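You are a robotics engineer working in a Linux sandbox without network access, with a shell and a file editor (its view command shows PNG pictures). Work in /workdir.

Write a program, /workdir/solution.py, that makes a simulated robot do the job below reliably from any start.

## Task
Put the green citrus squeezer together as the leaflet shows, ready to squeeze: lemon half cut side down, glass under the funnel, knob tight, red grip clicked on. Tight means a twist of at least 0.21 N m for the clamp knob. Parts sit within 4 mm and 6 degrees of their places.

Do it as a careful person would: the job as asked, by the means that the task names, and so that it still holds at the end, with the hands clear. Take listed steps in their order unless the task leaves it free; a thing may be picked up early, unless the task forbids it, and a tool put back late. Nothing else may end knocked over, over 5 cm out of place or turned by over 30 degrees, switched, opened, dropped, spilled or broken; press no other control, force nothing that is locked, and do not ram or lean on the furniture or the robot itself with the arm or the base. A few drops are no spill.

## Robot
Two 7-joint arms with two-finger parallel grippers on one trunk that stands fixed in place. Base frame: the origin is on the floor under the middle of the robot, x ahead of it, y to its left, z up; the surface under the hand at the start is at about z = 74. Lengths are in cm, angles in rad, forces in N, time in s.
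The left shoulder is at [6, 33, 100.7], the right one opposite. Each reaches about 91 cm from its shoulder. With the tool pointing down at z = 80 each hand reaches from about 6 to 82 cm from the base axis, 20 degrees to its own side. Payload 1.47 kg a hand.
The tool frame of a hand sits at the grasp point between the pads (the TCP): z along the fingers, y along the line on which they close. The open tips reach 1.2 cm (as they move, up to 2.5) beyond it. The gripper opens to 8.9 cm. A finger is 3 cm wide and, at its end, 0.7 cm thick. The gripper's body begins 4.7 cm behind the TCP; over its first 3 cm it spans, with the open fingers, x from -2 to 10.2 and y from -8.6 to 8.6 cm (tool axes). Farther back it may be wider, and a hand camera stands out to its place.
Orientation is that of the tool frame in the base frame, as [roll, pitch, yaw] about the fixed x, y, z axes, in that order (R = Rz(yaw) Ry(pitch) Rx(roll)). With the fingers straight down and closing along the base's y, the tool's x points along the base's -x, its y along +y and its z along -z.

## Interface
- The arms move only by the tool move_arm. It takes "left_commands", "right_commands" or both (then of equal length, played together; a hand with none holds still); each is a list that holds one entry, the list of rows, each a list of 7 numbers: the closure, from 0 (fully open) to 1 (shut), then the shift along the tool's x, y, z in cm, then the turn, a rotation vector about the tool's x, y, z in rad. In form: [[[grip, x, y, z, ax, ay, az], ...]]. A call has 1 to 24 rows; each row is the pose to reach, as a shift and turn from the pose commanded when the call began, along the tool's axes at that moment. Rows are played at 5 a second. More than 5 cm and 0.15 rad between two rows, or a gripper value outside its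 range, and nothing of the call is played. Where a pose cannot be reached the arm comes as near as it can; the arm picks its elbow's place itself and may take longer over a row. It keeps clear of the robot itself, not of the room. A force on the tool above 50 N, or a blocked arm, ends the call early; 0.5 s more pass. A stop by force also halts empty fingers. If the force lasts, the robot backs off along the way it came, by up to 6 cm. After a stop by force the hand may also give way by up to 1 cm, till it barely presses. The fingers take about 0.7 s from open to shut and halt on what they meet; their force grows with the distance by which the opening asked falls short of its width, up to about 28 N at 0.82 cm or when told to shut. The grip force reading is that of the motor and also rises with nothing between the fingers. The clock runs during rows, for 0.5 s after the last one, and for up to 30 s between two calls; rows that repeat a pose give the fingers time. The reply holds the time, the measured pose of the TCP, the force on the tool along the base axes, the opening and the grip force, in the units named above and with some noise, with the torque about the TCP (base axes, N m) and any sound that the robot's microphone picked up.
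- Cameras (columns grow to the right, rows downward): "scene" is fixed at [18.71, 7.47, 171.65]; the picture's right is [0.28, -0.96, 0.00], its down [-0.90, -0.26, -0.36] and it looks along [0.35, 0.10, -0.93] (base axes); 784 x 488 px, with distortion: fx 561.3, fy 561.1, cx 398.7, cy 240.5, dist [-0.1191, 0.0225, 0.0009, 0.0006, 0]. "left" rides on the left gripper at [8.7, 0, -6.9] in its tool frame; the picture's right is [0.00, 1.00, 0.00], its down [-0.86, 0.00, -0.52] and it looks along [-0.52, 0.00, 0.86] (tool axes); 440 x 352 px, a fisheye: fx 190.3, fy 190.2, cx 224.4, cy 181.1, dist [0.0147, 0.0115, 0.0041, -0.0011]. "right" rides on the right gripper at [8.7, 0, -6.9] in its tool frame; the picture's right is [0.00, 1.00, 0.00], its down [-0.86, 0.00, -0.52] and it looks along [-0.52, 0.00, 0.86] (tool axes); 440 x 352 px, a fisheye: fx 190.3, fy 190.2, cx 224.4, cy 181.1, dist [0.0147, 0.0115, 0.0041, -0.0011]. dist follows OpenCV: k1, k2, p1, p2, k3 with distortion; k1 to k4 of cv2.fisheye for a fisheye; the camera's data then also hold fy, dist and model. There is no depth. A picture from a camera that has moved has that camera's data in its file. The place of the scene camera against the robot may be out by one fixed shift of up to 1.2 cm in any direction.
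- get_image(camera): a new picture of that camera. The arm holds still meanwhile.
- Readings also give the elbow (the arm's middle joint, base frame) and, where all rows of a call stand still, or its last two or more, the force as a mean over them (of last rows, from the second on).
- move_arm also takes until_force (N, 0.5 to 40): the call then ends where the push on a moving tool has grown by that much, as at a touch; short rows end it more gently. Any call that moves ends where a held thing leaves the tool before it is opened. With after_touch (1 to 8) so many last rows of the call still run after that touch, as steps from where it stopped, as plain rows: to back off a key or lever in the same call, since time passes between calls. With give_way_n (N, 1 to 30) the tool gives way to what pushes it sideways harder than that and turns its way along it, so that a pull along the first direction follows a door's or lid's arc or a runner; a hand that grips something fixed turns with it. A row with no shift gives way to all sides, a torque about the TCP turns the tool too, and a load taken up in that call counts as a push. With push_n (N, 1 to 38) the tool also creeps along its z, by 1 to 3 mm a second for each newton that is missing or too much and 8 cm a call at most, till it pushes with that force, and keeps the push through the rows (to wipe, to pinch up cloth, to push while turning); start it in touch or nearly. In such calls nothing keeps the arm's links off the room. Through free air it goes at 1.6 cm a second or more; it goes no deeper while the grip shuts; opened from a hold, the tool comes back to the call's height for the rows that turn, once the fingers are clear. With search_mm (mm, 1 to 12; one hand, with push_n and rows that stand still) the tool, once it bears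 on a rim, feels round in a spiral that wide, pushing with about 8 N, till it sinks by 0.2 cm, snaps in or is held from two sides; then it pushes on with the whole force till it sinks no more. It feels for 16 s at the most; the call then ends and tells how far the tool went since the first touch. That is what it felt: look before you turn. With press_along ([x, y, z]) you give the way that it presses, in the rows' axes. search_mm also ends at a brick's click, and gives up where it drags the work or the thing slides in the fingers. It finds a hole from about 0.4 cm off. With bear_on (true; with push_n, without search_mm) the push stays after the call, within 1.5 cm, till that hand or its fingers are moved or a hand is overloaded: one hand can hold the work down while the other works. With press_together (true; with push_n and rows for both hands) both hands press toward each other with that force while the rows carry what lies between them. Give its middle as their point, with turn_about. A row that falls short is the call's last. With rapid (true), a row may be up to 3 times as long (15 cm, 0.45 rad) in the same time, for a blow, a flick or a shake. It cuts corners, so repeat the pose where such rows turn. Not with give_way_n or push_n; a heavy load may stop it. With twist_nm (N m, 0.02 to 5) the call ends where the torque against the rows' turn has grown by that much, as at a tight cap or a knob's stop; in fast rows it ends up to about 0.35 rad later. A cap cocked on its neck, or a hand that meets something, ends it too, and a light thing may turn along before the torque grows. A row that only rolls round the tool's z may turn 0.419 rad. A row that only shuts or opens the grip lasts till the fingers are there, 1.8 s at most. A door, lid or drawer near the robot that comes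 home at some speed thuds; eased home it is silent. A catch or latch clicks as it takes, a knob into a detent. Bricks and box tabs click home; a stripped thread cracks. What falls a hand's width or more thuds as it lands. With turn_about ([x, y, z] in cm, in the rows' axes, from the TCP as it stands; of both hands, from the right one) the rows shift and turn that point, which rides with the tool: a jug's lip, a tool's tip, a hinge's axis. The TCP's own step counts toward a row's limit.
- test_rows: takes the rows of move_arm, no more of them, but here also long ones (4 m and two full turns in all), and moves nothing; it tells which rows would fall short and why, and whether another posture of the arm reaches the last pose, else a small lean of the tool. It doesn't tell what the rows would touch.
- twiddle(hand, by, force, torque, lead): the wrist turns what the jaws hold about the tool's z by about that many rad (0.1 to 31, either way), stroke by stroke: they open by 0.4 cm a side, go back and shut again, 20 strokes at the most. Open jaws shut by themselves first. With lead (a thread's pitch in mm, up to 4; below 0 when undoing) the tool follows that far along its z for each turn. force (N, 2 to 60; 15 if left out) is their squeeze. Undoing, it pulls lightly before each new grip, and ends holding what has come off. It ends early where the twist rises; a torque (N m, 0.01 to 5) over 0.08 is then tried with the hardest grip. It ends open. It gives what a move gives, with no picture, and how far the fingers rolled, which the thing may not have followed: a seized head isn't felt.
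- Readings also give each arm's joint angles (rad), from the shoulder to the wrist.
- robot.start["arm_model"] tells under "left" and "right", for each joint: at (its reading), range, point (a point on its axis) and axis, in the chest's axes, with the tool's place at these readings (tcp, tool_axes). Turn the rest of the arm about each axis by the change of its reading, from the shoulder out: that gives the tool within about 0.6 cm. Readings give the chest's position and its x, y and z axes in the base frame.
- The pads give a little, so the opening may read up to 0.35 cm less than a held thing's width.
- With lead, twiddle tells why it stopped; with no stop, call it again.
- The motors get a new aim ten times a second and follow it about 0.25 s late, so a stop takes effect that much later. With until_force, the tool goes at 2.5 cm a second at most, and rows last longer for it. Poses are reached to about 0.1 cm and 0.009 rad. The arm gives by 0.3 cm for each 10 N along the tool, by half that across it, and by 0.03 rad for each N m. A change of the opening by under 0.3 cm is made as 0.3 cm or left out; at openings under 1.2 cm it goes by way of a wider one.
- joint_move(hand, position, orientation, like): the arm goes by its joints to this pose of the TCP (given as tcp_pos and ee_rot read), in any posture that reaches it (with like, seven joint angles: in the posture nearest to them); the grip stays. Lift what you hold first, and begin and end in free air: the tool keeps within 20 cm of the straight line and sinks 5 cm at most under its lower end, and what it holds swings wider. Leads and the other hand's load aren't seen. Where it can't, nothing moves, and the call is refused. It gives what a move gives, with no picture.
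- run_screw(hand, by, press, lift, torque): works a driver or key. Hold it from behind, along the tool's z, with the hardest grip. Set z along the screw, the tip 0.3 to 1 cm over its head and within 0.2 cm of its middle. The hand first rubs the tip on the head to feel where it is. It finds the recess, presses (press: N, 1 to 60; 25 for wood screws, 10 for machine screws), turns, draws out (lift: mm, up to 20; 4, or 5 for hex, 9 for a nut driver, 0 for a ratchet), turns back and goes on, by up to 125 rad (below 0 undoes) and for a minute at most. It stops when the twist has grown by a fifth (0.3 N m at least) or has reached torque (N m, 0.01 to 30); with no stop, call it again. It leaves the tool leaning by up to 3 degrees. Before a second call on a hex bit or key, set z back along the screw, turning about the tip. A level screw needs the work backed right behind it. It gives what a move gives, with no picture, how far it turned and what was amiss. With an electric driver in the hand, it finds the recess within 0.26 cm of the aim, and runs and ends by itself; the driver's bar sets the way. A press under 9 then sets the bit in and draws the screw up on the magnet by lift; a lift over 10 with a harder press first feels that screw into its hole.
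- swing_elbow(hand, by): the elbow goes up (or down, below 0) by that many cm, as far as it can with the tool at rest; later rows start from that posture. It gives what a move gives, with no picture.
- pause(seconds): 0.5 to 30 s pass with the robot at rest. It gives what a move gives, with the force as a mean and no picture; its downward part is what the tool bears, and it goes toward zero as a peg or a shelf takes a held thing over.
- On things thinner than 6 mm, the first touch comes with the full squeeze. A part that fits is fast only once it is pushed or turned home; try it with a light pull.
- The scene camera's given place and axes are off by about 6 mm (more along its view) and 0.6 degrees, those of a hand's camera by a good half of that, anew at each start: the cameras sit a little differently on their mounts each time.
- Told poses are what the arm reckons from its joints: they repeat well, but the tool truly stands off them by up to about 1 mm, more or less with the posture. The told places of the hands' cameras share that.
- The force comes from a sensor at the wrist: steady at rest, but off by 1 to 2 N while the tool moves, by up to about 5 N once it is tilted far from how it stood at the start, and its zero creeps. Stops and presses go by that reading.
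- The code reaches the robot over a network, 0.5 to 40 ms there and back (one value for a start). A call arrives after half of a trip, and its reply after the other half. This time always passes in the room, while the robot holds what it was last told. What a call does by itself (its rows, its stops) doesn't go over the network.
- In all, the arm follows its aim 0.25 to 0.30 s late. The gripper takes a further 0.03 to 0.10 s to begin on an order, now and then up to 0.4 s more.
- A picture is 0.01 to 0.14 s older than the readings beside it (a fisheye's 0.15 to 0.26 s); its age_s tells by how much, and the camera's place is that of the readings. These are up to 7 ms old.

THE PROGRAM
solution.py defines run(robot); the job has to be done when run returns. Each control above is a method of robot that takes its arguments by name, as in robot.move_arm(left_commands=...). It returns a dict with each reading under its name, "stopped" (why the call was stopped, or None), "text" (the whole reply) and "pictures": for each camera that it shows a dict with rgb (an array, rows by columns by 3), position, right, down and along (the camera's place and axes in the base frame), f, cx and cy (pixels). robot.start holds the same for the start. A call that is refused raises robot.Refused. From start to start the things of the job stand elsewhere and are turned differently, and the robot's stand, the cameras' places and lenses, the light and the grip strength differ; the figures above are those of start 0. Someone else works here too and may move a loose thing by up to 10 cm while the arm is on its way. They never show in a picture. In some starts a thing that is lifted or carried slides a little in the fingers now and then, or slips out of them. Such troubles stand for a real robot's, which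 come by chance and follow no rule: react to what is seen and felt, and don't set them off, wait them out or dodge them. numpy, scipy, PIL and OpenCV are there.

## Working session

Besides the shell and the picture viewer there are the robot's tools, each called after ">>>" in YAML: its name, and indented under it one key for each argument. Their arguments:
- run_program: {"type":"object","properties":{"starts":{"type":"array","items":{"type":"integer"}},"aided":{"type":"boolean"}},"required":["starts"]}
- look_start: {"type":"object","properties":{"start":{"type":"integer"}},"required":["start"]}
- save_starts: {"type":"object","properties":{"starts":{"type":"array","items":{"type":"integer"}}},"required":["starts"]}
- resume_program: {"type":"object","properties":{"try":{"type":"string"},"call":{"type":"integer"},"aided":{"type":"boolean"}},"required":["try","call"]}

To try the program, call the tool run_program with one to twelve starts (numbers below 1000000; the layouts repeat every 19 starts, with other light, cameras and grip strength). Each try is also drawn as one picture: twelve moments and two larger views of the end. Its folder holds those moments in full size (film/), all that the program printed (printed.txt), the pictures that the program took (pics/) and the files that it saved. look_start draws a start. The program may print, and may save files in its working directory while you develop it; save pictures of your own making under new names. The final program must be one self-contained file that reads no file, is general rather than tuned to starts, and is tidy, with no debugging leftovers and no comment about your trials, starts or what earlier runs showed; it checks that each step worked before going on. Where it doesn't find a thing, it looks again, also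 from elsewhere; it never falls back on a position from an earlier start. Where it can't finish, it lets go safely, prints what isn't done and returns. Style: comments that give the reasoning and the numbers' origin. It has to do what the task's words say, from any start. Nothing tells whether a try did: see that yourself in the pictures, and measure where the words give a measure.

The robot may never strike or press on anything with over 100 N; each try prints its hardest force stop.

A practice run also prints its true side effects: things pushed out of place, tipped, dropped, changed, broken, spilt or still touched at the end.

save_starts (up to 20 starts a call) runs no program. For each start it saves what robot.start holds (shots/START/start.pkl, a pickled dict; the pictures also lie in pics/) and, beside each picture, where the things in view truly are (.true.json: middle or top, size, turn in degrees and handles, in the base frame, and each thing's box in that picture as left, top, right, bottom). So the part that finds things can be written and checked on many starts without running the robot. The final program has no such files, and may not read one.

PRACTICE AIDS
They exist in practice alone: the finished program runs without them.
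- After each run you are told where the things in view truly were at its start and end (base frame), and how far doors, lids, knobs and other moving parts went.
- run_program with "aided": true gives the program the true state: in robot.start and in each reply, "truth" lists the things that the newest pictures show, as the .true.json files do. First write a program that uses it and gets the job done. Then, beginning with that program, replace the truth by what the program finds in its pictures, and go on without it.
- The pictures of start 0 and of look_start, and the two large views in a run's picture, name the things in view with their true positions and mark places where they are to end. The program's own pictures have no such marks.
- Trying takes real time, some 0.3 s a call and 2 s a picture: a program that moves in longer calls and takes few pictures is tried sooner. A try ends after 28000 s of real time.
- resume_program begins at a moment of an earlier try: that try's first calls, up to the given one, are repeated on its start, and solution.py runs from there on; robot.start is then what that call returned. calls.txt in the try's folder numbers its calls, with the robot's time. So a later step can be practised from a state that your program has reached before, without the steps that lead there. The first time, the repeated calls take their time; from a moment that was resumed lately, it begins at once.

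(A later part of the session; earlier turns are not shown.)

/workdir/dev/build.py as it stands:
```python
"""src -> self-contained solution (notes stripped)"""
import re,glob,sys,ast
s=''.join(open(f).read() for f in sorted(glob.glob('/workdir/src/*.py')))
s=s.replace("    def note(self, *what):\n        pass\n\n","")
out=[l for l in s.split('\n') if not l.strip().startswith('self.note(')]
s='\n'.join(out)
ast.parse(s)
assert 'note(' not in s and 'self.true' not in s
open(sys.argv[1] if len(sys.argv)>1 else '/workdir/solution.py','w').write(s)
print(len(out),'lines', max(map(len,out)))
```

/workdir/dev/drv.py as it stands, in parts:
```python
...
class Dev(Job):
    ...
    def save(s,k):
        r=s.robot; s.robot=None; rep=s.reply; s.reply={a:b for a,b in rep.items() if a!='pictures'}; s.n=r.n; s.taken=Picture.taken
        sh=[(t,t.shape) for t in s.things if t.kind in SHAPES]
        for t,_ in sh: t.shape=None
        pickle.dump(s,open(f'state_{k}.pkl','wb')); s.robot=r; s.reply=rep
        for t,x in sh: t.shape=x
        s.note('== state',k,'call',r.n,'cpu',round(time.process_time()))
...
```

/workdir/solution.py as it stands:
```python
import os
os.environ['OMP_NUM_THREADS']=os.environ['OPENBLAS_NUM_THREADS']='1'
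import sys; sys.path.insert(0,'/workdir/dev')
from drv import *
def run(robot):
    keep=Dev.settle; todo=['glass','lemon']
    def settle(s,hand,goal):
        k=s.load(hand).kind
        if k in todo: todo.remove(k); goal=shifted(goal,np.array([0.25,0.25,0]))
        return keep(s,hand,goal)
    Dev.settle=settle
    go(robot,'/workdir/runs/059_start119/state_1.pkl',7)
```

```bash
cd /workdir; export OMP_NUM_THREADS=1 OPENBLAS_NUM_THREADS=1; python3 dev/build.py && python3 -c "import solution" && grep -n "pass$" solution.py; grep -n -i "start [0-9]\|trial\|debug\|print(" solution.py; awk 'length>120' solution.py | wc -l; sed -n 1,330p solution.py
```

```text
2566 lines 125
676:        trials = (seeds[:, None] + draws[:700 // len(seeds)] * sigma * spread).reshape(-1, 6)
677:        score = np.zeros(len(trials))
682:            index = np.clip(np.rint((trials @ rate.T - steps[0]) * 2).astype(int), 0, len(steps) - 1)
684:        score *= 1 - 0.004 * (((trials + unknown.x) / unknown.sigma) ** 2).sum(1)
685:        seeds = trials[np.argsort(-score)[:7]]
2563:        print(f"Stopped: {trouble}.")
2565:    print("Not done: " + ", ".join(job.undone()) if job.undone() else "The squeezer is ready.")
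24
"""Put the citrus squeezer together in the leaflet's order.

The hand cameras survey the table, and models of the parts are fitted to their pictures. Each part is then
measured again from just above, taken in a way that also lets the hand reach its seat, felt down onto that seat
and looked at there. The knob is turned until the wrist reads it tight, and the red grip is pressed until it is
heard to snap. A part that has been moved or has slipped is searched for, and its step is tried again.
"""
from collections import defaultdict, namedtuple
from functools import cached_property, lru_cache
from itertools import product

import cv2
import numpy as np
from numpy.linalg import inv
from scipy import ndimage
from scipy.optimize import linear_sum_assignment
from scipy.spatial import cKDTree
from scipy.spatial.transform import Rotation

TABLE = 74.0  # height of the work top, from the task's description
HANDS = ("left", "right")
EX, EY, EZ = np.eye(3)


def other(hand):
    return HANDS[hand == "left"]


def side(hand):
    return 1 if hand == "left" else -1


# ---------------------------------------------------------------- geometry
# A pose is a 4 x 4 matrix; lengths are in cm and angles in rad throughout.

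def unit(v):
    v = np.asarray(v, float)
    return v / (np.linalg.norm(v, axis=-1, keepdims=True) + 1e-12)


def pose(at=(0, 0, 0), turn=(0, 0, 0)):
    """Pose from a place and a rotation vector or matrix."""
    T = np.eye(4)
    turn = np.array(turn, float)
    T[:3, :3] = turn if turn.ndim == 2 else cv2.Rodrigues(turn)[0]
    T[:3, 3] = at
    return T


def yawed(angle, at=(0, 0, 0)):
    return pose(at, EZ * angle)


def apply(T, points):
    return np.asarray(points, float) @ T[:3, :3].T + T[:3, 3]


def shifted(T, by):
    """The pose moved along the axes of the frame that it is given in."""
    return pose(T[:3, 3] + by, T[:3, :3])


def rotvec(R):
    return Rotation.from_matrix(R).as_rotvec()


def yaw_of(T):
    return np.arctan2(T[1, 0], T[0, 0])


def heading(angle):
    return np.array([np.cos(angle), np.sin(angle), 0.0])


def wrap(angle, period=2 * np.pi):
    return (angle + period / 2) % period - period / 2


def angle_between(a, b):
    return np.arccos(np.clip(unit(a) @ unit(b), -1, 1))


def swing(a, b):
    """Rotation vector of the shortest turn that takes direction a to b."""
    return unit(np.cross(a, b)) * angle_between(a, b)


def turned_about(T, point, turn):
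    return pose(point, turn) @ pose(-np.asarray(point, float)) @ T


# ---------------------------------------------------------------- shapes
# A shape is a set of outlines that show as edges in a picture, convex solids
# that tell which of them are hidden from a given eye, and points on its skin
# that the arm has to keep clear of.

EDGE_STEP = 0.22  # about four pixels in a close-up
SKIN_STEP = 0.45  # finer than a fingertip is thick


def frustum_planes(r0, z0, r1, z1, sides=24):
    a = np.arange(sides) * 2 * np.pi / sides
    slope = (r1 - r0) / (z1 - z0)
    return np.c_[np.cos(a), np.sin(a), np.full(sides, -slope), np.full(sides, r0 - slope * z0)] / np.hypot(1, slope)


def prism_planes(outline):
    p = np.asarray(outline, float)
    d = unit(np.roll(p, -1, 0) - p)
    n = np.c_[d[:, 1], -d[:, 0]]
    return np.c_[n, np.zeros(len(p)), (n * p).sum(1)]


def capped(planes, z0, z1):
    return np.vstack([planes, [0, 0, -1, -z0], [0, 0, 1, z1]])


def rectangle(x0, x1, y0, y1):
    return [(x0, y0), (x1, y0), (x1, y1), (x0, y1)]


def square(half):
    return rectangle(-half, half, -half, half)


def polygon(radius, corners, phase=0.0):
    return [tuple(radius * heading(phase + k * 2 * np.pi / corners)[:2]) for k in range(corners)]


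def ray_span(planes, points, rays, shrink):
    """Where each ray (0 at its point, 1 at the eye) enters and leaves a convex solid."""
    planes = np.float32(planes)
    room = planes[:, 3:] - np.float32(shrink) - planes[:, :3] @ np.float32(points.T)
    rate = planes[:, :3] @ np.float32(rays.T) + np.float32(1e-12)
    t = room / rate
    return np.where(rate < 0, t, -9).max(0), np.where(rate > 0, t, 9).min(0)


class Shape:
    def __init__(self, step=EDGE_STEP, skin_step=SKIN_STEP):
        self.step, self.skin_step = step, skin_step
        self.points, self.tangents, self.weights = np.zeros((0, 3)), np.zeros((0, 3)), np.zeros(0)
        self.smooth, self.solids, self.skin = [], [], np.zeros((0, 3))
        self.frame = np.eye(4)

    def at(self, frame):
        """What is added from here on is given in this frame."""
        self.frame = frame
        return self

    def _edge(self, points, tangents, weight):
        self.points = np.vstack([self.points, apply(self.frame, points)])
        self.tangents = np.vstack([self.tangents, unit(tangents) @ self.frame[:3, :3].T])
        self.weights = np.r_[self.weights, np.full(len(points), weight)]
        return self

    def circle(self, r, z, weight=1.0):
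        n = max(12, int(2 * np.pi * r / self.step))
        c, s = np.cos(np.arange(n) * 2 * np.pi / n), np.sin(np.arange(n) * 2 * np.pi / n)
        return self._edge(np.c_[r * c, r * s, np.full(n, z)], np.c_[-s, c, np.zeros(n)], weight)

    def line(self, a, b, weight=1.0, trim=0.0):
        a, b = np.array(a, float), np.array(b, float)
        a, b = a + trim * unit(b - a), b - trim * unit(b - a)
        n = max(1, int(np.linalg.norm(b - a) / self.step))
        return self._edge(a + (b - a) * (np.arange(n)[:, None] + 0.5) / n, np.tile(b - a, (n, 1)), weight)

    def loop(self, outline, z, weight=1.0, trim=0.0):
        for a, b in zip(outline, list(outline[1:]) + [outline[0]]):
            self.line((*a, z), (*b, z), weight, trim)
        return self

    def solid(self, planes, bore=None):
        def placed(p):
            n = p[:, :3] @ self.frame[:3, :3].T
            return np.c_[n, p[:, 3] + n @ self.frame[:3, 3]]
        self.solids.append((placed(planes), None if bore is None else placed(bore)))
        return self

    def _spaced(self, a, b):
        return np.linspace(a, b, 2 + int(np.linalg.norm(np.subtract(b, a)) / self.skin_step))

    def lathe(self, profile, bore=None, weight=1.0, opaque=True):
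        """A convex body of revolution from (radius, z) pairs, rising; it shows its silhouette."""
        rows, planes, rings = [], [], [(profile[-1][0] / 2, profile[-1][1])] if bore is None else []
        for (r0, z0), (r1, z1) in zip(profile, profile[1:]):
            length = np.hypot(r1 - r0, z1 - z0)
            n = max(1, int(length / self.step))
            for f in (np.arange(n) + 0.5) / n:
                rows.append((r0 + f * (r1 - r0), z0 + f * (z1 - z0), (z1 - z0) / length, (r0 - r1) / length))
            planes.append(frustum_planes(r0, z0, r1, z1, 24 if max(r0, r1) > 1.3 else 12))
            rings.extend(self._spaced((r0, z0), (r1, z1)))
        for r, z in rings:
            a = self._spaced(0, 2 * np.pi * r)[1:] / r
            self.skin = np.vstack([self.skin, apply(self.frame, np.c_[r * np.cos(a), r * np.sin(a), 0 * a + z])])
        if weight:
            self.smooth.append((self.frame, np.array(rows), weight))
        return self.solid(capped(np.vstack(planes), profile[0][1], profile[-1][1]), bore) if opaque else self

    def block(self, outline, z0, z1, bore=None, weight=1.0, trim=0.3, inset=0.0):
        """A prism; its upright edges are drawn in by inset where they are rounded."""
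        corners = np.array(outline, float)
        if weight:
            self.loop(outline, z1, weight, trim).loop(outline, z0, weight / 2, trim)
            for p in corners - inset * np.sign(corners - corners.mean(0)):
                self.line((*p, z0), (*p, z1), weight / 2, trim)
        sides = prism_planes(outline)
        wall = np.vstack([self._spaced(a, b)[1:] for a, b in zip(corners, np.roll(corners, -1, 0))])
        (x0, y0), (x1, y1) = corners.min(0), corners.max(0)
        top = np.array([(x, y, z1) for x in self._spaced(x0, x1) for y in self._spaced(y0, y1)])
        skin = [top[(top @ sides[:, :3].T < sides[:, 3]).all(1)]]
        skin += [np.c_[wall, np.full(len(wall), z)] for z in self._spaced(z0, z1)]
        self.skin = np.vstack([self.skin, apply(self.frame, np.vstack(skin))])
        return self.solid(capped(sides, z0, z1), bore)

    def covered_by(self, parts):
        """A copy whose edges are also hidden by other shapes, given with their poses in this one's frame."""
        copy = Shape(self.step)
        copy.points, copy.tangents, copy.weights, copy.smooth = self.points, self.tangents, self.weights, self.smooth
        for shape, at in [(self, np.eye(4))] + parts:
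            copy.at(at).skin = np.vstack([copy.skin, apply(at, shape.skin)])
            for planes, bore in shape.solids:
                copy.solid(planes, bore)
        return copy

    @cached_property
    def ball(self):
        """Middle and radius of a ball that holds the shape."""
        points = np.vstack([self.skin, self.points])
        middle = (points.min(0) + points.max(0)) / 2
        return middle, np.linalg.norm(points - middle, axis=1).max()

    @cached_property
    def beads(self):
        """A few skin points, about 1.2 cm apart, that stand for the shape while it is carried."""
        return self.skin[np.unique(np.round(self.skin / 1.2), axis=0, return_index=True)[1]]

    def hides(self, points, eye, shrink=0.04):
        """Which points the solids hide; a shrink below 0 makes the solids fatter."""
        middle, radius = self.ball
        rays = eye - points
        t = np.clip(((middle - points) * rays).sum(1) / (rays * rays).sum(1), 0, 1)
        near = np.flatnonzero(np.linalg.norm(points + t[:, None] * rays - middle, axis=1) < radius + 0.5)
        hidden = np.zeros(len(points), bool)
        for planes, bore in self.solids if len(near) else ():
            t0, t1 = ray_span(planes, points[near], rays[near], shrink)
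            t0, t1 = np.maximum(t0, 0), np.minimum(t1, 1)
            hit = t0 < t1
            if bore is not None:
                b0, b1 = ray_span(bore, points[near], rays[near], -shrink)
                hit &= ~((b0 <= t0) & (b1 >= t1))
            hidden[near[hit]] = True
        return hidden

    def outline(self, eye):
        """Points, tangents and weights of the edges that an eye (in the shape's frame) sees."""
        P, T, W = [self.points], [self.tangents], [self.weights]
        for frame, rows, weight in self.smooth:
            e = apply(inv(frame), eye)
            r, z, nr, nz = rows.T
            cos = (r * nr + (z - e[2]) * nz) / (np.hypot(e[0], e[1]) * nr + 1e-9)
            ok = np.abs(cos) < 0.995
            for sign in (-1, 1):
                a = np.arctan2(e[1], e[0]) + sign * np.arccos(np.clip(cos, -1, 1))
                p = np.c_[r * np.cos(a), r * np.sin(a), z]
                t = unit(np.cross(np.c_[nr * np.cos(a), nr * np.sin(a), nz], p - e))
                P.append(apply(frame, p))
                T.append(t @ frame[:3, :3].T)
                W.append(weight * ok)
        P, T, W = np.vstack(P), np.vstack(T), np.concatenate(W)
        keep = (W > 0) & ~self.hides(P, eye)
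        return P[keep], T[keep], W[keep]


# ---------------------------------------------------------------- the kit
# Sizes were measured on the parts with the hand cameras. Each part's frame has
# its origin at the bottom of its mating axis and z the way it points when
# fitted. The stand's frame is at the foot of the column, x toward the dish.

CUP_AXIS = 6.25  # from the column to the axis that dish, glass, funnel and lemon share
SHOULDER = 22.2  # where the square column ends and the threaded stud begins
STUD_TOP = 23.8
SOCKET = pose((3.86, 3.0, 7.31), EY * np.radians(-20))  # mouth of the lever socket, in the head's frame
ROD_STUB, ROD_COLLAR, ROD_LENGTH = 3.15, 4.95, 11.8  # ends of the short stub, the hex collar and the shaft
GRIP_LENGTH = 5.8
ROD_DEPTH = 2.1  # how far the rod goes into its socket
GRIP_DEPTH = 2.55  # how far the red grip goes over the rod


def base_shape():
    half = [(-2.9, 3.82), (-2.23, 4.99), (-1.21, 5.6), (8.91, 6.32), (10.52, 5.74), (11.64, 4.73), (12.37, 3.28)]
    plate = [(x, -y) for x, y in half] + half[::-1]
    s = Shape(0.3).block(plate, 0.3, 1.33, weight=0).loop(plate, 1.33).loop(plate, 0.3)
    return s.circle(2.07, 1.41, 0.5).circle(1.46, 4.72, 0.5).lathe([(2.05, 1.35), (1.42, 4.75)])


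def stand_shape():
    s = base_shape()
    s.block(square(0.74), 4.7, SHOULDER - 0.2, weight=0).loop(square(0.76), SHOULDER - 0.18, trim=0.1)
    for corner in square(0.72):
        s.line((*corner, 5.5), (*corner, SHOULDER - 0.3))
    s.lathe([(0.38, SHOULDER), (0.38, STUD_TOP - 0.06)]).circle(0.37, STUD_TOP - 0.06)
    return s.at(pose((CUP_AXIS, 0, 0))).circle(3.14, 1.41, 0.5)


def dish_shape():
    s = Shape().circle(2.96, 1.3).circle(2.66, 0.28).circle(2.7, 0, 0.3)
    return s.lathe([(2.7, 0), (2.96, 1.3)], capped(frustum_planes(2.64, 0.25, 2.9, 1.3), 0.25, 2), 0.5)


def glass_shape():
    """Its rim's two edges and its thick foot show; its sides hardly do."""
    s = Shape().circle(2.64, 5.65, 0.5).circle(2.31, 5.65, 0.5).circle(1.85, 1.04).circle(2.13, 0.1)
    return s.lathe([(2.1, 0), (2.15, 0.5)], weight=0).lathe([(2.15, 0.5), (2.64, 5.62)], weight=0.15, opaque=False)


def sleeve_shape():
    s = Shape().circle(1.43, 4.74).circle(1.4, 0.05).circle(1.13, 4.85, 0.3)
    return s.lathe([(1.4, 0), (1.42, 4.76)])


def bracket_shape():
    s = Shape().block(square(1.35), 0, 1.8, prism_planes(square(0.88)), inset=0.06).loop(square(0.88), 1.8, 1.5, 0.15)
    s.block(rectangle(1.35, 2.5, -1, 1), 0, 1.8, weight=0)
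    s.at(pose((CUP_AXIS, 0, 0))).circle(3.86, 1.82).circle(3.86, 0, 0.5).circle(3.32, 1.75).circle(3.29, 0, 0.5)
    return s.lathe([(3.86, 0), (3.86, 1.82)], frustum_planes(3.29, 0, 3.34, 1.82))


def funnel_shape():
    s = Shape().circle(3.49, 4.36).circle(2.9, 2.49).circle(1.1, 0.89)
```

>>> run_program:
  starts: [124,125,126,127,128,129]
  aided: false

```text
start 124: the program ran to its end; ended at 1179 s after 558 calls; force stops 0; side effects: none; picture: runs/061_start124/film.png
truly, at the start (base frame, cm): squeezer stand middle [57.8, -0.5, 85.8], turned -90.0 degrees; drip dish middle [36.9, 18.1, 74.7], turned 149.0 degrees; juice glass middle [36.0, 28.1, 76.8], turned -3.0 degrees; spacer sleeve middle [58.5, 10.1, 76.4], turned -49.0 degrees; spacer sleeve middle [69.3, 12.1, 76.4], turned -23.0 degrees; funnel bracket middle [59.7, 31.5, 74.9], turned -82.0 degrees; juice funnel middle [54.5, 18.6, 76.2], turned 13.0 degrees; round strainer middle [42.4, -12.6, 74.8], turned -180.0 degrees; small lemon half middle [42.4, -24.1, 75.7], turned -34.0 degrees; squeezer head middle [54.1, -17.9, 78.1], turned -111.0 degrees; lever rod middle [68.5, -24.2, 74.7], turned 86.0 degrees; clamp knob middle [55.3, -29.0, 75.0], turned 169.0 degrees; lever grip middle [39.2, -0.2, 75.2], turned 70.0 degrees; crank knob middle [41.2, 45.5, 75.6], turned -90.0 degrees; crown nut middle [50.2, 45.5, 74.8], turned -90.0 degrees; thumb nut middle [50.2, 52.0, 74.6], turned -90.0 degrees
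truly, at the end (base frame, cm): squeezer stand middle [52.0, 0.7, 85.8], turned -89.0 degrees; drip dish middle [50.5, 0.7, 76.1], turned 151.0 degrees; juice glass middle [50.5, 0.7, 78.5], turned 28.0 degrees; spacer sleeve middle [56.7, 0.8, 81.2], turned -33.0 degrees; spacer sleeve middle [56.7, 0.8, 87.8], turned -37.0 degrees; funnel bracket middle [52.3, 0.6, 84.5], turned -89.0 degrees; juice funnel middle [50.5, 0.5, 84.4], turned 134.0 degrees; round strainer middle [50.6, 0.4, 86.7], turned -14.0 degrees; small lemon half middle [50.7, 0.7, 87.8], turned -138.0 degrees; squeezer head middle [52.8, 0.1, 94.3], turned -89.0 degrees; lever rod middle [54.3, -2.3, 101.0], turned 89.0 degrees; clamp knob middle [56.7, 0.8, 97.2], turned -63.0 degrees; lever grip middle [56.7, -2.3, 106.8], turned -94.0 degrees; mill paddle middle [40.2, 56.0, 78.7], turned -90.0 degrees; crank knob middle [41.2, 45.5, 75.6], turned -90.0 degrees; thumb nut middle [50.2, 52.0, 74.6], turned -90.0 degrees
The squeezer is ready.

start 125: the program ran to its end; ended at 1252 s after 570 calls; force stops 0; side effects: none; picture: runs/061_start125/film.png
truly, at the start (base frame, cm): squeezer stand middle [50.5, 7.8, 85.8], turned -83.0 degrees; drip dish middle [39.5, 20.8, 74.7], turned 75.0 degrees; juice glass middle [36.1, 36.7, 76.8], turned 166.0 degrees; spacer sleeve middle [38.8, -0.8, 76.4], turned 98.0 degrees; spacer sleeve middle [53.2, 29.1, 76.4], turned -43.0 degrees; funnel bracket middle [66.4, 33.7, 74.9], turned 129.0 degrees; juice funnel middle [66.6, 14.4, 76.2], turned 85.0 degrees; round strainer middle [45.7, -6.6, 74.8], turned -94.0 degrees; small lemon half middle [56.6, -21.0, 75.7], turned -48.0 degrees; squeezer head middle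 [57.8, -9.2, 78.1], turned 122.0 degrees; lever rod middle [66.5, -26.0, 74.7], turned 92.0 degrees; clamp knob middle [45.7, -15.1, 75.0], turned 113.0 degrees; lever grip middle [34.7, -16.0, 75.2], turned -173.0 degrees; crank knob middle [41.2, 50.5, 75.6], turned -90.0 degrees; crown nut middle [50.2, 50.5, 74.8], turned -90.0 degrees; thumb nut middle [50.2, 57.0, 74.6], turned -90.0 degrees
truly, at the end (base frame, cm): squeezer stand middle [50.5, 7.8, 85.8], turned -83.0 degrees; drip dish middle [49.1, 7.6, 76.1], turned 22.0 degrees; spacer sleeve middle [55.2, 8.3, 81.2], turned -90.0 degrees; spacer sleeve middle [55.2, 8.3, 87.8], turned -22.0 degrees; funnel bracket middle [50.8, 7.8, 84.5], turned -83.0 degrees; juice funnel middle [49.1, 7.6, 84.4], turned 151.0 degrees; round strainer middle [49.0, 7.5, 86.7], turned 78.0 degrees; small lemon half middle [49.0, 7.5, 87.8], turned -161.0 degrees; squeezer head middle [51.4, 7.3, 94.3], turned -84.0 degrees; lever rod middle [53.1, 5.1, 101.0], turned 96.0 degrees; clamp knob middle [55.2, 8.3, 97.2], turned 72.0 degrees; lever grip middle [55.4, 5.4, 106.8], turned 96.0 degrees; crank knob middle [41.2, 50.5, 75.6], turned -90.0 degrees; mill paddle middle [40.2, 61.0, 78.7], turned -90.0 degrees; crown nut middle [50.2, 50.5, 74.8], turned -90.0 degrees; thumb nut middle [50.2, 57.0, 74.6], turned -90.0 degrees
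The squeezer is ready.

start 126: the program ran to its end; ended at 1133 s after 534 calls; force stops 0; side effects: none; picture: runs/061_start126/film.png
truly, at the start (base frame, cm): squeezer stand middle [49.3, -8.6, 85.8], turned -101.0 degrees; drip dish middle [64.7, 0.7, 74.7], turned 78.0 degrees; juice glass middle [43.6, 25.3, 76.8], turned 89.0 degrees; spacer sleeve middle [71.4, 1.7, 76.4], turned -4.0 degrees; spacer sleeve middle [36.8, 25.1, 76.4], turned 135.0 degrees; funnel bracket middle [58.8, 33.7, 74.9], turned -47.0 degrees; juice funnel middle [64.4, 11.5, 76.2], turned 76.0 degrees; round strainer middle [75.8, -26.4, 74.8], turned -128.0 degrees; small lemon half middle [45.5, -30.9, 75.7], turned -66.0 degrees; squeezer head middle [48.2, 9.4, 78.1], turned 96.0 degrees; lever rod middle [64.0, -26.7, 74.7], turned 128.0 degrees; clamp knob middle [71.8, -34.1, 75.0], turned -87.0 degrees; lever grip middle [70.9, -16.0, 75.2], turned 66.0 degrees
truly, at the end (base frame, cm): squeezer stand middle [49.3, -8.5, 85.8], turned -102.0 degrees; drip dish middle [47.8, -8.3, 76.1], turned 36.0 degrees; juice glass middle [47.8, -8.3, 78.5], turned 77.0 degrees; spacer sleeve middle [53.9, -9.5, 81.2], turned -1.0 degrees; spacer sleeve middle [53.9, -9.5, 87.8], turned -71.0 degrees; funnel bracket middle [49.6, -8.6, 84.5], turned -102.0 degrees; juice funnel middle [47.9, -8.3, 84.4], turned -71.0 degrees; round strainer middle [47.9, -8.3, 86.7], turned 56.0 degrees; small lemon half middle [47.7, -8.3, 87.8], turned 13.0 degrees; squeezer head middle [50.0, -9.3, 94.3], turned -102.0 degrees; lever rod middle [50.9, -12.0, 101.0], turned 91.0 degrees; clamp knob middle [53.9, -9.5, 97.2], turned -2.0 degrees; lever grip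 middle [53.2, -12.5, 106.8], turned -104.0 degrees; mill paddle middle [45.2, 56.0, 78.7], turned -90.0 degrees; crank knob middle [46.2, 45.5, 75.6], turned -90.0 degrees; thumb nut middle [55.2, 52.0, 74.6], turned -90.0 degrees
The squeezer is ready.

start 127: the program ran to its end; ended at 1281 s after 583 calls; force stops 0; side effects: none; picture: runs/061_start127/film.png
truly, at the start (base frame, cm): squeezer stand middle [56.0, 15.8, 85.8], turned 93.0 degrees; drip dish middle [37.1, 30.5, 74.7], turned 167.0 degrees; juice glass middle [41.4, 45.6, 76.8], turned 123.0 degrees; spacer sleeve middle [68.8, 15.0, 76.4], turned -42.0 degrees; spacer sleeve middle [44.8, 31.2, 76.4], turned 61.0 degrees; funnel bracket middle [66.2, 43.6, 74.9], turned 114.0 degrees; juice funnel middle [63.9, 30.6, 76.2], turned -130.0 degrees; round strainer middle [41.6, 20.3, 74.8], turned -148.0 degrees; small lemon half middle [36.5, -8.6, 75.7], turned 119.0 degrees; squeezer head middle [47.4, -23.8, 78.1], turned 167.0 degrees; lever rod middle [62.2, -3.5, 74.7], turned 103.0 degrees; clamp knob middle [37.9, 0.8, 75.0], turned -112.0 degrees; lever grip middle [69.2, -2.4, 75.2], turned 177.0 degrees
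truly, at the end (base frame, cm): squeezer stand middle [56.0, 15.8, 85.8], turned 93.0 degrees; drip dish middle [57.6, 15.9, 76.1], turned -145.0 degrees; juice glass middle [57.5, 15.9, 78.5], turned 26.0 degrees; spacer sleeve middle [51.3, 15.6, 81.2], turned 156.0 degrees; spacer sleeve middle [51.3, 15.6, 87.8], turned -84.0 degrees; funnel bracket middle [55.7, 15.8, 84.5], turned 93.0 degrees; juice funnel middle [57.5, 15.8, 84.4], turned -26.0 degrees; round strainer middle [57.6, 15.9, 86.7], turned 35.0 degrees; small lemon half middle [57.7, 15.9, 87.8], turned 47.0 degrees; squeezer head middle [55.2, 16.4, 94.3], turned 93.0 degrees; lever rod middle [53.6, 18.7, 101.0], turned -88.0 degrees; clamp knob middle [51.3, 15.6, 97.2], turned -72.0 degrees; lever grip middle [51.2, 18.7, 106.8], turned -71.0 degrees; crank knob middle [41.2, 60.5, 75.6], turned -90.0 degrees; crown nut middle [50.2, 60.5, 74.8], turned -90.0 degrees; mill paddle middle [40.2, 71.0, 78.7], turned -90.0 degrees
The squeezer is ready.

start 128: the program ran to its end; ended at 1211 s after 603 calls; force stops 0; side effects: none; picture: runs/061_start128/film.png
truly, at the start (base frame, cm): squeezer stand middle [66.8, 4.4, 85.8], turned -97.0 degrees; drip dish middle [47.0, 16.0, 74.7], turned -110.0 degrees; juice glass middle [36.1, 32.1, 76.8], turned -49.0 degrees; spacer sleeve middle [48.8, 8.0, 76.4], turned 166.0 degrees; spacer sleeve middle [54.7, -0.5, 76.4], turned 71.0 degrees; funnel bracket middle [50.1, 29.6, 74.9], turned 58.0 degrees; juice funnel middle [35.5, 16.8, 76.2], turned -147.0 degrees; round strainer middle [67.8, -9.9, 74.8], turned -92.0 degrees; small lemon half middle [51.9, -21.2, 75.7], turned 121.0 degrees; squeezer head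 middle [45.9, -10.7, 78.1], turned 116.0 degrees; lever rod middle [61.3, -23.1, 74.7], turned 70.0 degrees; clamp knob middle [46.4, 0.7, 75.0], turned 47.0 degrees; lever grip middle [43.1, -20.0, 75.2], turned -45.0 degrees
truly, at the end (base frame, cm): squeezer stand middle [67.3, 4.2, 85.8], turned -94.0 degrees; drip dish middle [65.8, 4.2, 76.1], turned -98.0 degrees; juice glass middle [65.9, 4.2, 78.5], turned 67.0 degrees; spacer sleeve middle [72.0, 3.9, 87.8], turned -63.0 degrees; spacer sleeve middle [72.0, 3.9, 81.2], turned -52.0 degrees; funnel bracket middle [67.6, 4.1, 84.5], turned -94.0 degrees; juice funnel middle [65.8, 4.3, 84.4], turned 74.0 degrees; round strainer middle [65.8, 4.2, 86.7], turned -156.0 degrees; small lemon half middle [66.0, 4.2, 87.8], turned 117.0 degrees; squeezer head middle [68.1, 3.6, 94.3], turned -94.0 degrees; lever rod middle [69.4, 1.0, 101.0], turned 84.0 degrees; clamp knob middle [72.0, 3.8, 97.2], turned 139.0 degrees; lever grip middle [71.7, 0.8, 106.8], turned -111.0 degrees; crank knob middle [41.2, 50.5, 75.6], turned -90.0 degrees; mill paddle middle [40.2, 61.0, 78.7], turned -90.0 degrees; crown nut middle [50.2, 50.5, 74.8], turned -90.0 degrees
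The squeezer is ready.

start 129: the program ran to its end; ended at 1146 s after 558 calls; force stops 0; side effects: none; picture: runs/061_start129/film.png
truly, at the start (base frame, cm): squeezer stand middle [65.6, -5.0, 85.8], turned -160.0 degrees; drip dish middle [57.2, 9.8, 74.7], turned 3.0 degrees; juice glass middle [47.9, 17.4, 76.8], turned -167.0 degrees; spacer sleeve middle [47.9, -13.7, 76.4], turned -174.0 degrees; spacer sleeve middle [49.6, 33.0, 76.4], turned 1.0 degrees; funnel bracket middle [61.2, 30.9, 74.9], turned 55.0 degrees; juice funnel middle [70.6, 10.5, 76.2], turned -79.0 degrees; round strainer middle [65.8, -25.7, 74.8], turned 132.0 degrees; small lemon half middle [47.4, -1.9, 75.7], turned -3.0 degrees; squeezer head middle [47.5, -25.9, 78.1], turned 170.0 degrees; lever rod middle [73.6, -24.6, 74.7], turned 84.0 degrees; clamp knob middle [56.3, -18.6, 75.0], turned -165.0 degrees; lever grip middle [38.5, -27.1, 75.2], turned -1.0 degrees
truly, at the end (base frame, cm): squeezer stand middle [65.6, -5.0, 85.8], turned -160.0 degrees; drip dish middle [65.0, -3.6, 76.1], turned -82.0 degrees; juice glass middle [65.1, -3.6, 78.5], turned 108.0 degrees; spacer sleeve middle [67.2, -9.5, 81.2], turned 114.0 degrees; spacer sleeve middle [67.2, -9.4, 87.8], turned 171.0 degrees; funnel bracket middle [65.7, -5.3, 84.5], turned -160.0 degrees; juice funnel middle [65.1, -3.6, 84.4], turned -179.0 degrees; round strainer middle [65.2, -3.7, 86.7], turned 166.0 degrees; small lemon half middle [65.1, -3.6, 87.8], turned 2.0 degrees; squeezer head middle [65.3, -6.0, 94.3], turned -160.0 degrees; lever rod middle [63.6, -8.1, 101.0], turned -39.0 degrees; clamp knob middle [67.2, -9.4, 97.2], turned 56.0 degrees; lever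 grip middle [64.4, -10.3, 106.8], turned 94.0 degrees; mill paddle middle [45.2, 56.0, 78.7], turned -90.0 degrees; crank knob middle [46.2, 45.5, 75.6], turned -90.0 degrees; thumb nut middle [55.2, 52.0, 74.6], turned -90.0 degrees
The squeezer is ready.
```

```bash
cd /workdir; ls runs/061_start125 runs/061_start125/film; cat runs/061_start125/printed.txt; tail -5 runs/061_start125/calls.txt | cut -c1-250; cp solution.py dev/safe2.py
```

```text
runs/061_start125:
calls.txt
film
film.png
pics
printed.txt
solution.py

runs/061_start125/film:
00_0s.png
01_40s.png
02_80s.png
03_148s.png
04_215s.png
05_312s.png
06_394s.png
07_551s.png
08_762s.png
09_951s.png
10_1114s.png
11_1252s.png
The squeezer is ready.
566 1239.4 s move_arm
567 1240.5 s move_arm
568 1246.0 s move_arm
569 1250.6 s move_arm
570 1252.2 s joint_move
```

View /workdir/runs/061_start125/film.png

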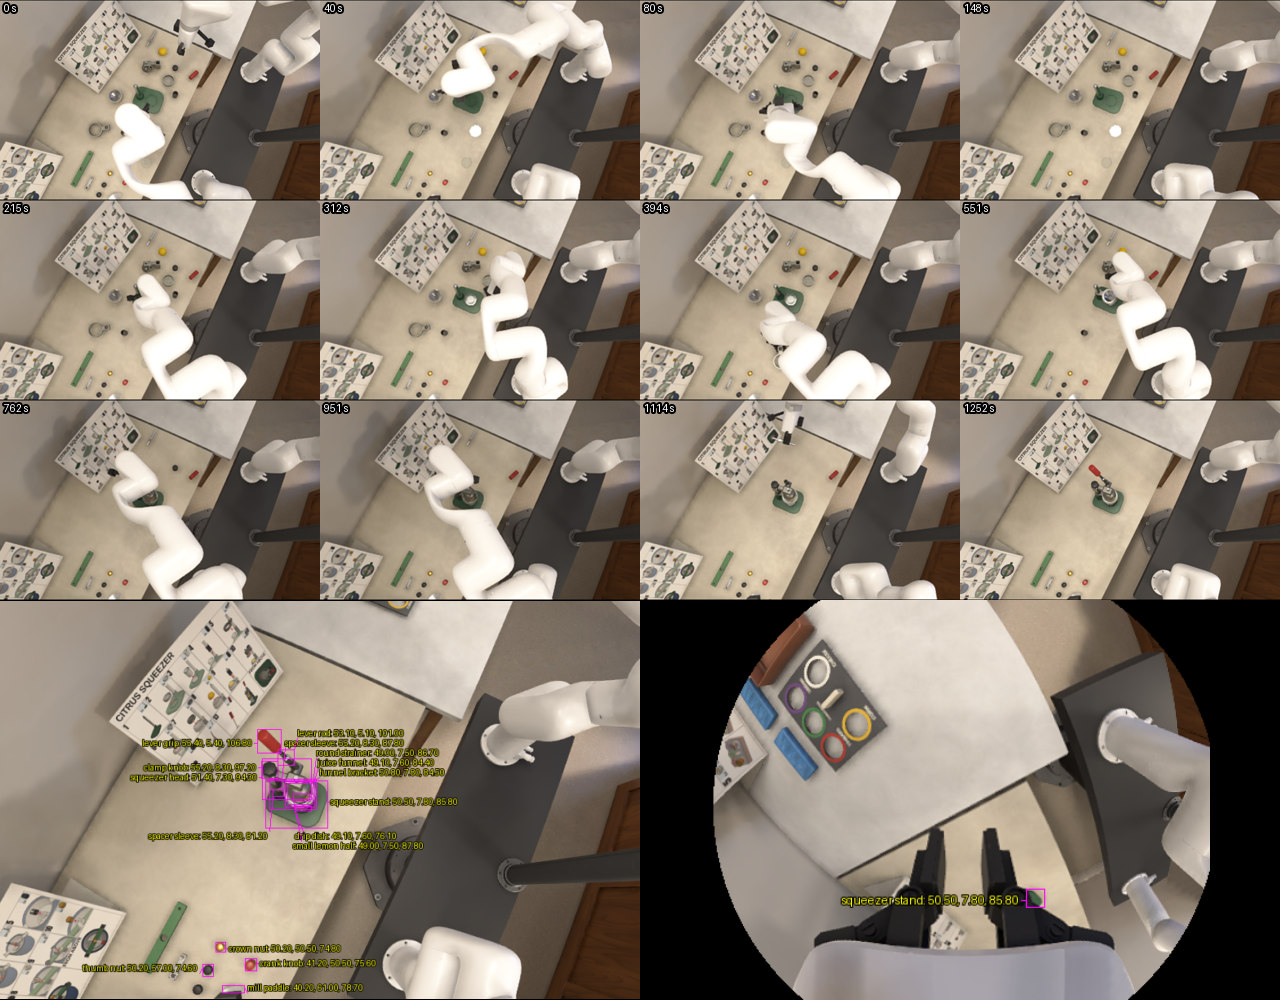

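```bash
cd /workdir; ls runs/061_start125/pics | grep png | tr '\n' ' '; python3 - <<'E'
import glob
from PIL import Image
fs=sorted(glob.glob('runs/061_start125/pics/*.png'))
fs=[f for f in fs if 'scene' not in f][-8:]
W=Image.new('RGB',(440*4,352*2))
for i,f in enumerate(fs):
    W.paste(Image.open(f).convert('RGB'),(440*(i%4),352*(i//4)))
W.save('v/late125.png'); print(fs)
E
```

```text
000_left.png 000_right.png 000_scene.png 011_left.png 013_left.png 017_right.png 020_right.png 023_right.png 026_right.png 032_right.png 034_right.png 040_left.png 043_left.png 049_left.png 051_left.png 058_right.png 061_right.png 068_left.png 070_left.png 077_right.png 079_right.png 084_left.png 091_left.png 093_left.png 095_left.png 107_left.png 110_left.png 116_left.png 118_left.png 122_left.png 128_left.png 133_right.png 137_right.png 139_right.png 145_left.png 152_left.png 154_left.png 157_left.png 168_left.png 174_left.png 180_left.png 182_left.png 193_left.png 200_left.png 202_left.png 206_left.png 215_left.png 218_left.png 225_left.png 227_left.png 230_left.png 237_left.png 240_left.png 243_left.png 247_left.png 250_left.png 253_left.png 260_left.png 262_left.png 265_left.png 280_left.png 284_left.png 287_left.png 293_right.png 304_right.png 306_right.png 310_right.png 316_right.png 318_right.png 322_right.png 327_left.png 333_left.png 335_left.png 337_left.png 346_left.png 350_left.png 356_left.png 358_left.png 361_left.png 370_left.png 372_left.png 374_left.png 378_left.png 380_left.png 386_left.png 388_left.png 391_left.png 397_left.png 400_left.png 408_left.png 411_left.png 420_left.png 423_left.png 431_left.png 434_left.png 442_left.png 446_left.png 454_left.png 457_left.png 465_left.png 468_left.png 477_left.png 480_left.png 488_left.png 491_left.png 499_left.png 503_left.png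 534_left.png 536_left.png 541_left.png 544_left.png 547_left.png 552_right.png 558_right.png 560_right.png 565_right.png 573_right.png 575_right.png 579_right.png 583_right.png 587_right.png 593_left.png 599_left.png 601_left.png 604_left.png 610_left.png ['runs/061_start125/pics/579_right.png', 'runs/061_start125/pics/583_right.png', 'runs/061_start125/pics/587_right.png', 'runs/061_start125/pics/593_left.png', 'runs/061_start125/pics/599_left.png', 'runs/061_start125/pics/601_left.png', 'runs/061_start125/pics/604_left.png', 'runs/061_start125/pics/610_left.png']
```

View /workdir/v/late125.png

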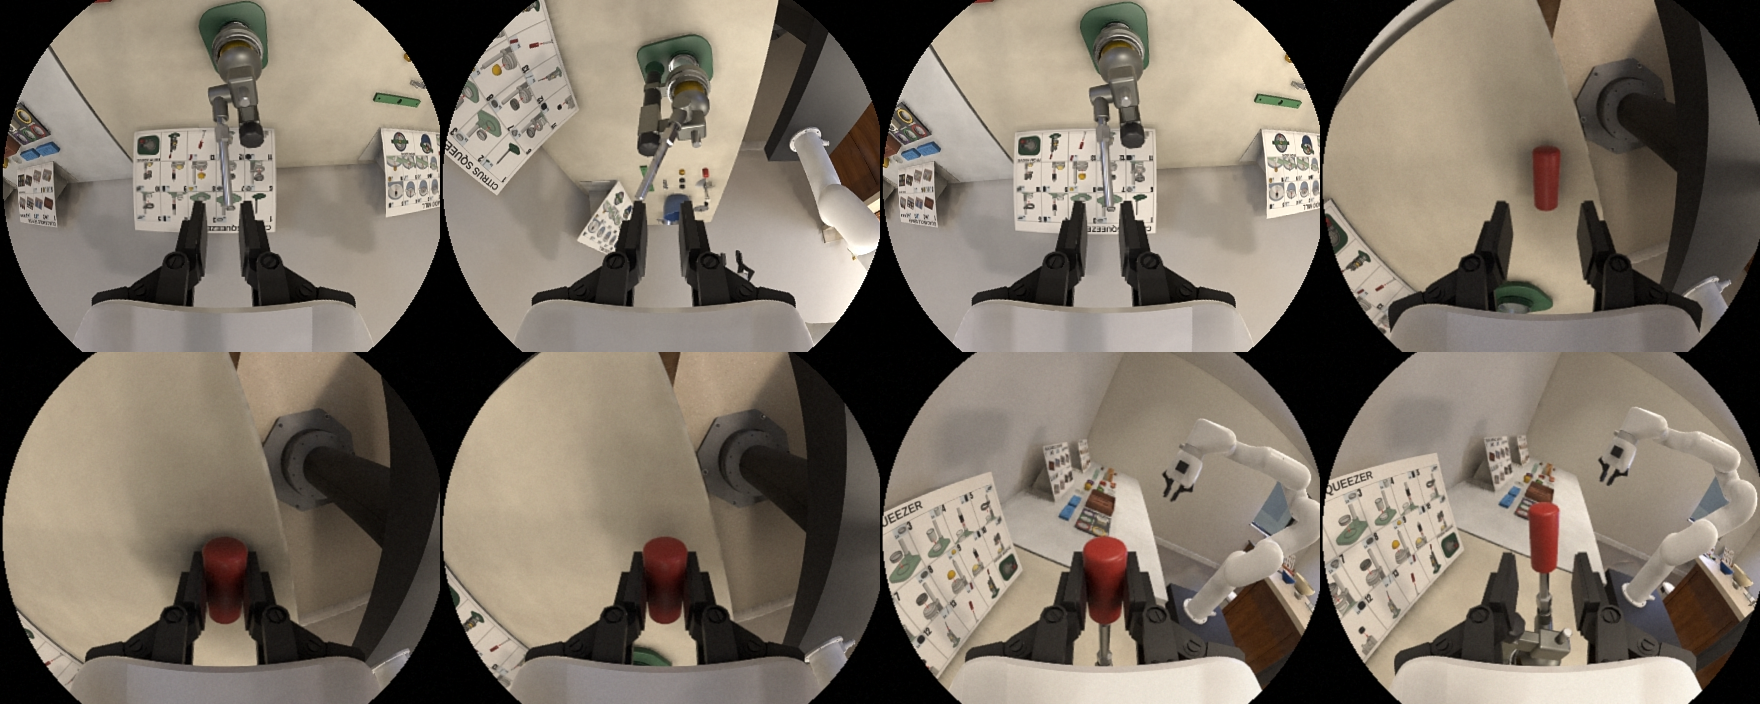

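```bash
cd /workdir; python3 - <<'E'
from PIL import Image
fs=['122_left','128_left','247_left','250_left','280_left','284_left','287_left','322_right']
W=Image.new('RGB',(440*4,352*2))
for i,f in enumerate(fs):
    W.paste(Image.open(f'runs/061_start125/pics/{f}.png').convert('RGB'),(440*(i%4),352*(i//4)))
W.save('v/late125.png')
E
```

```text
(no output)
```

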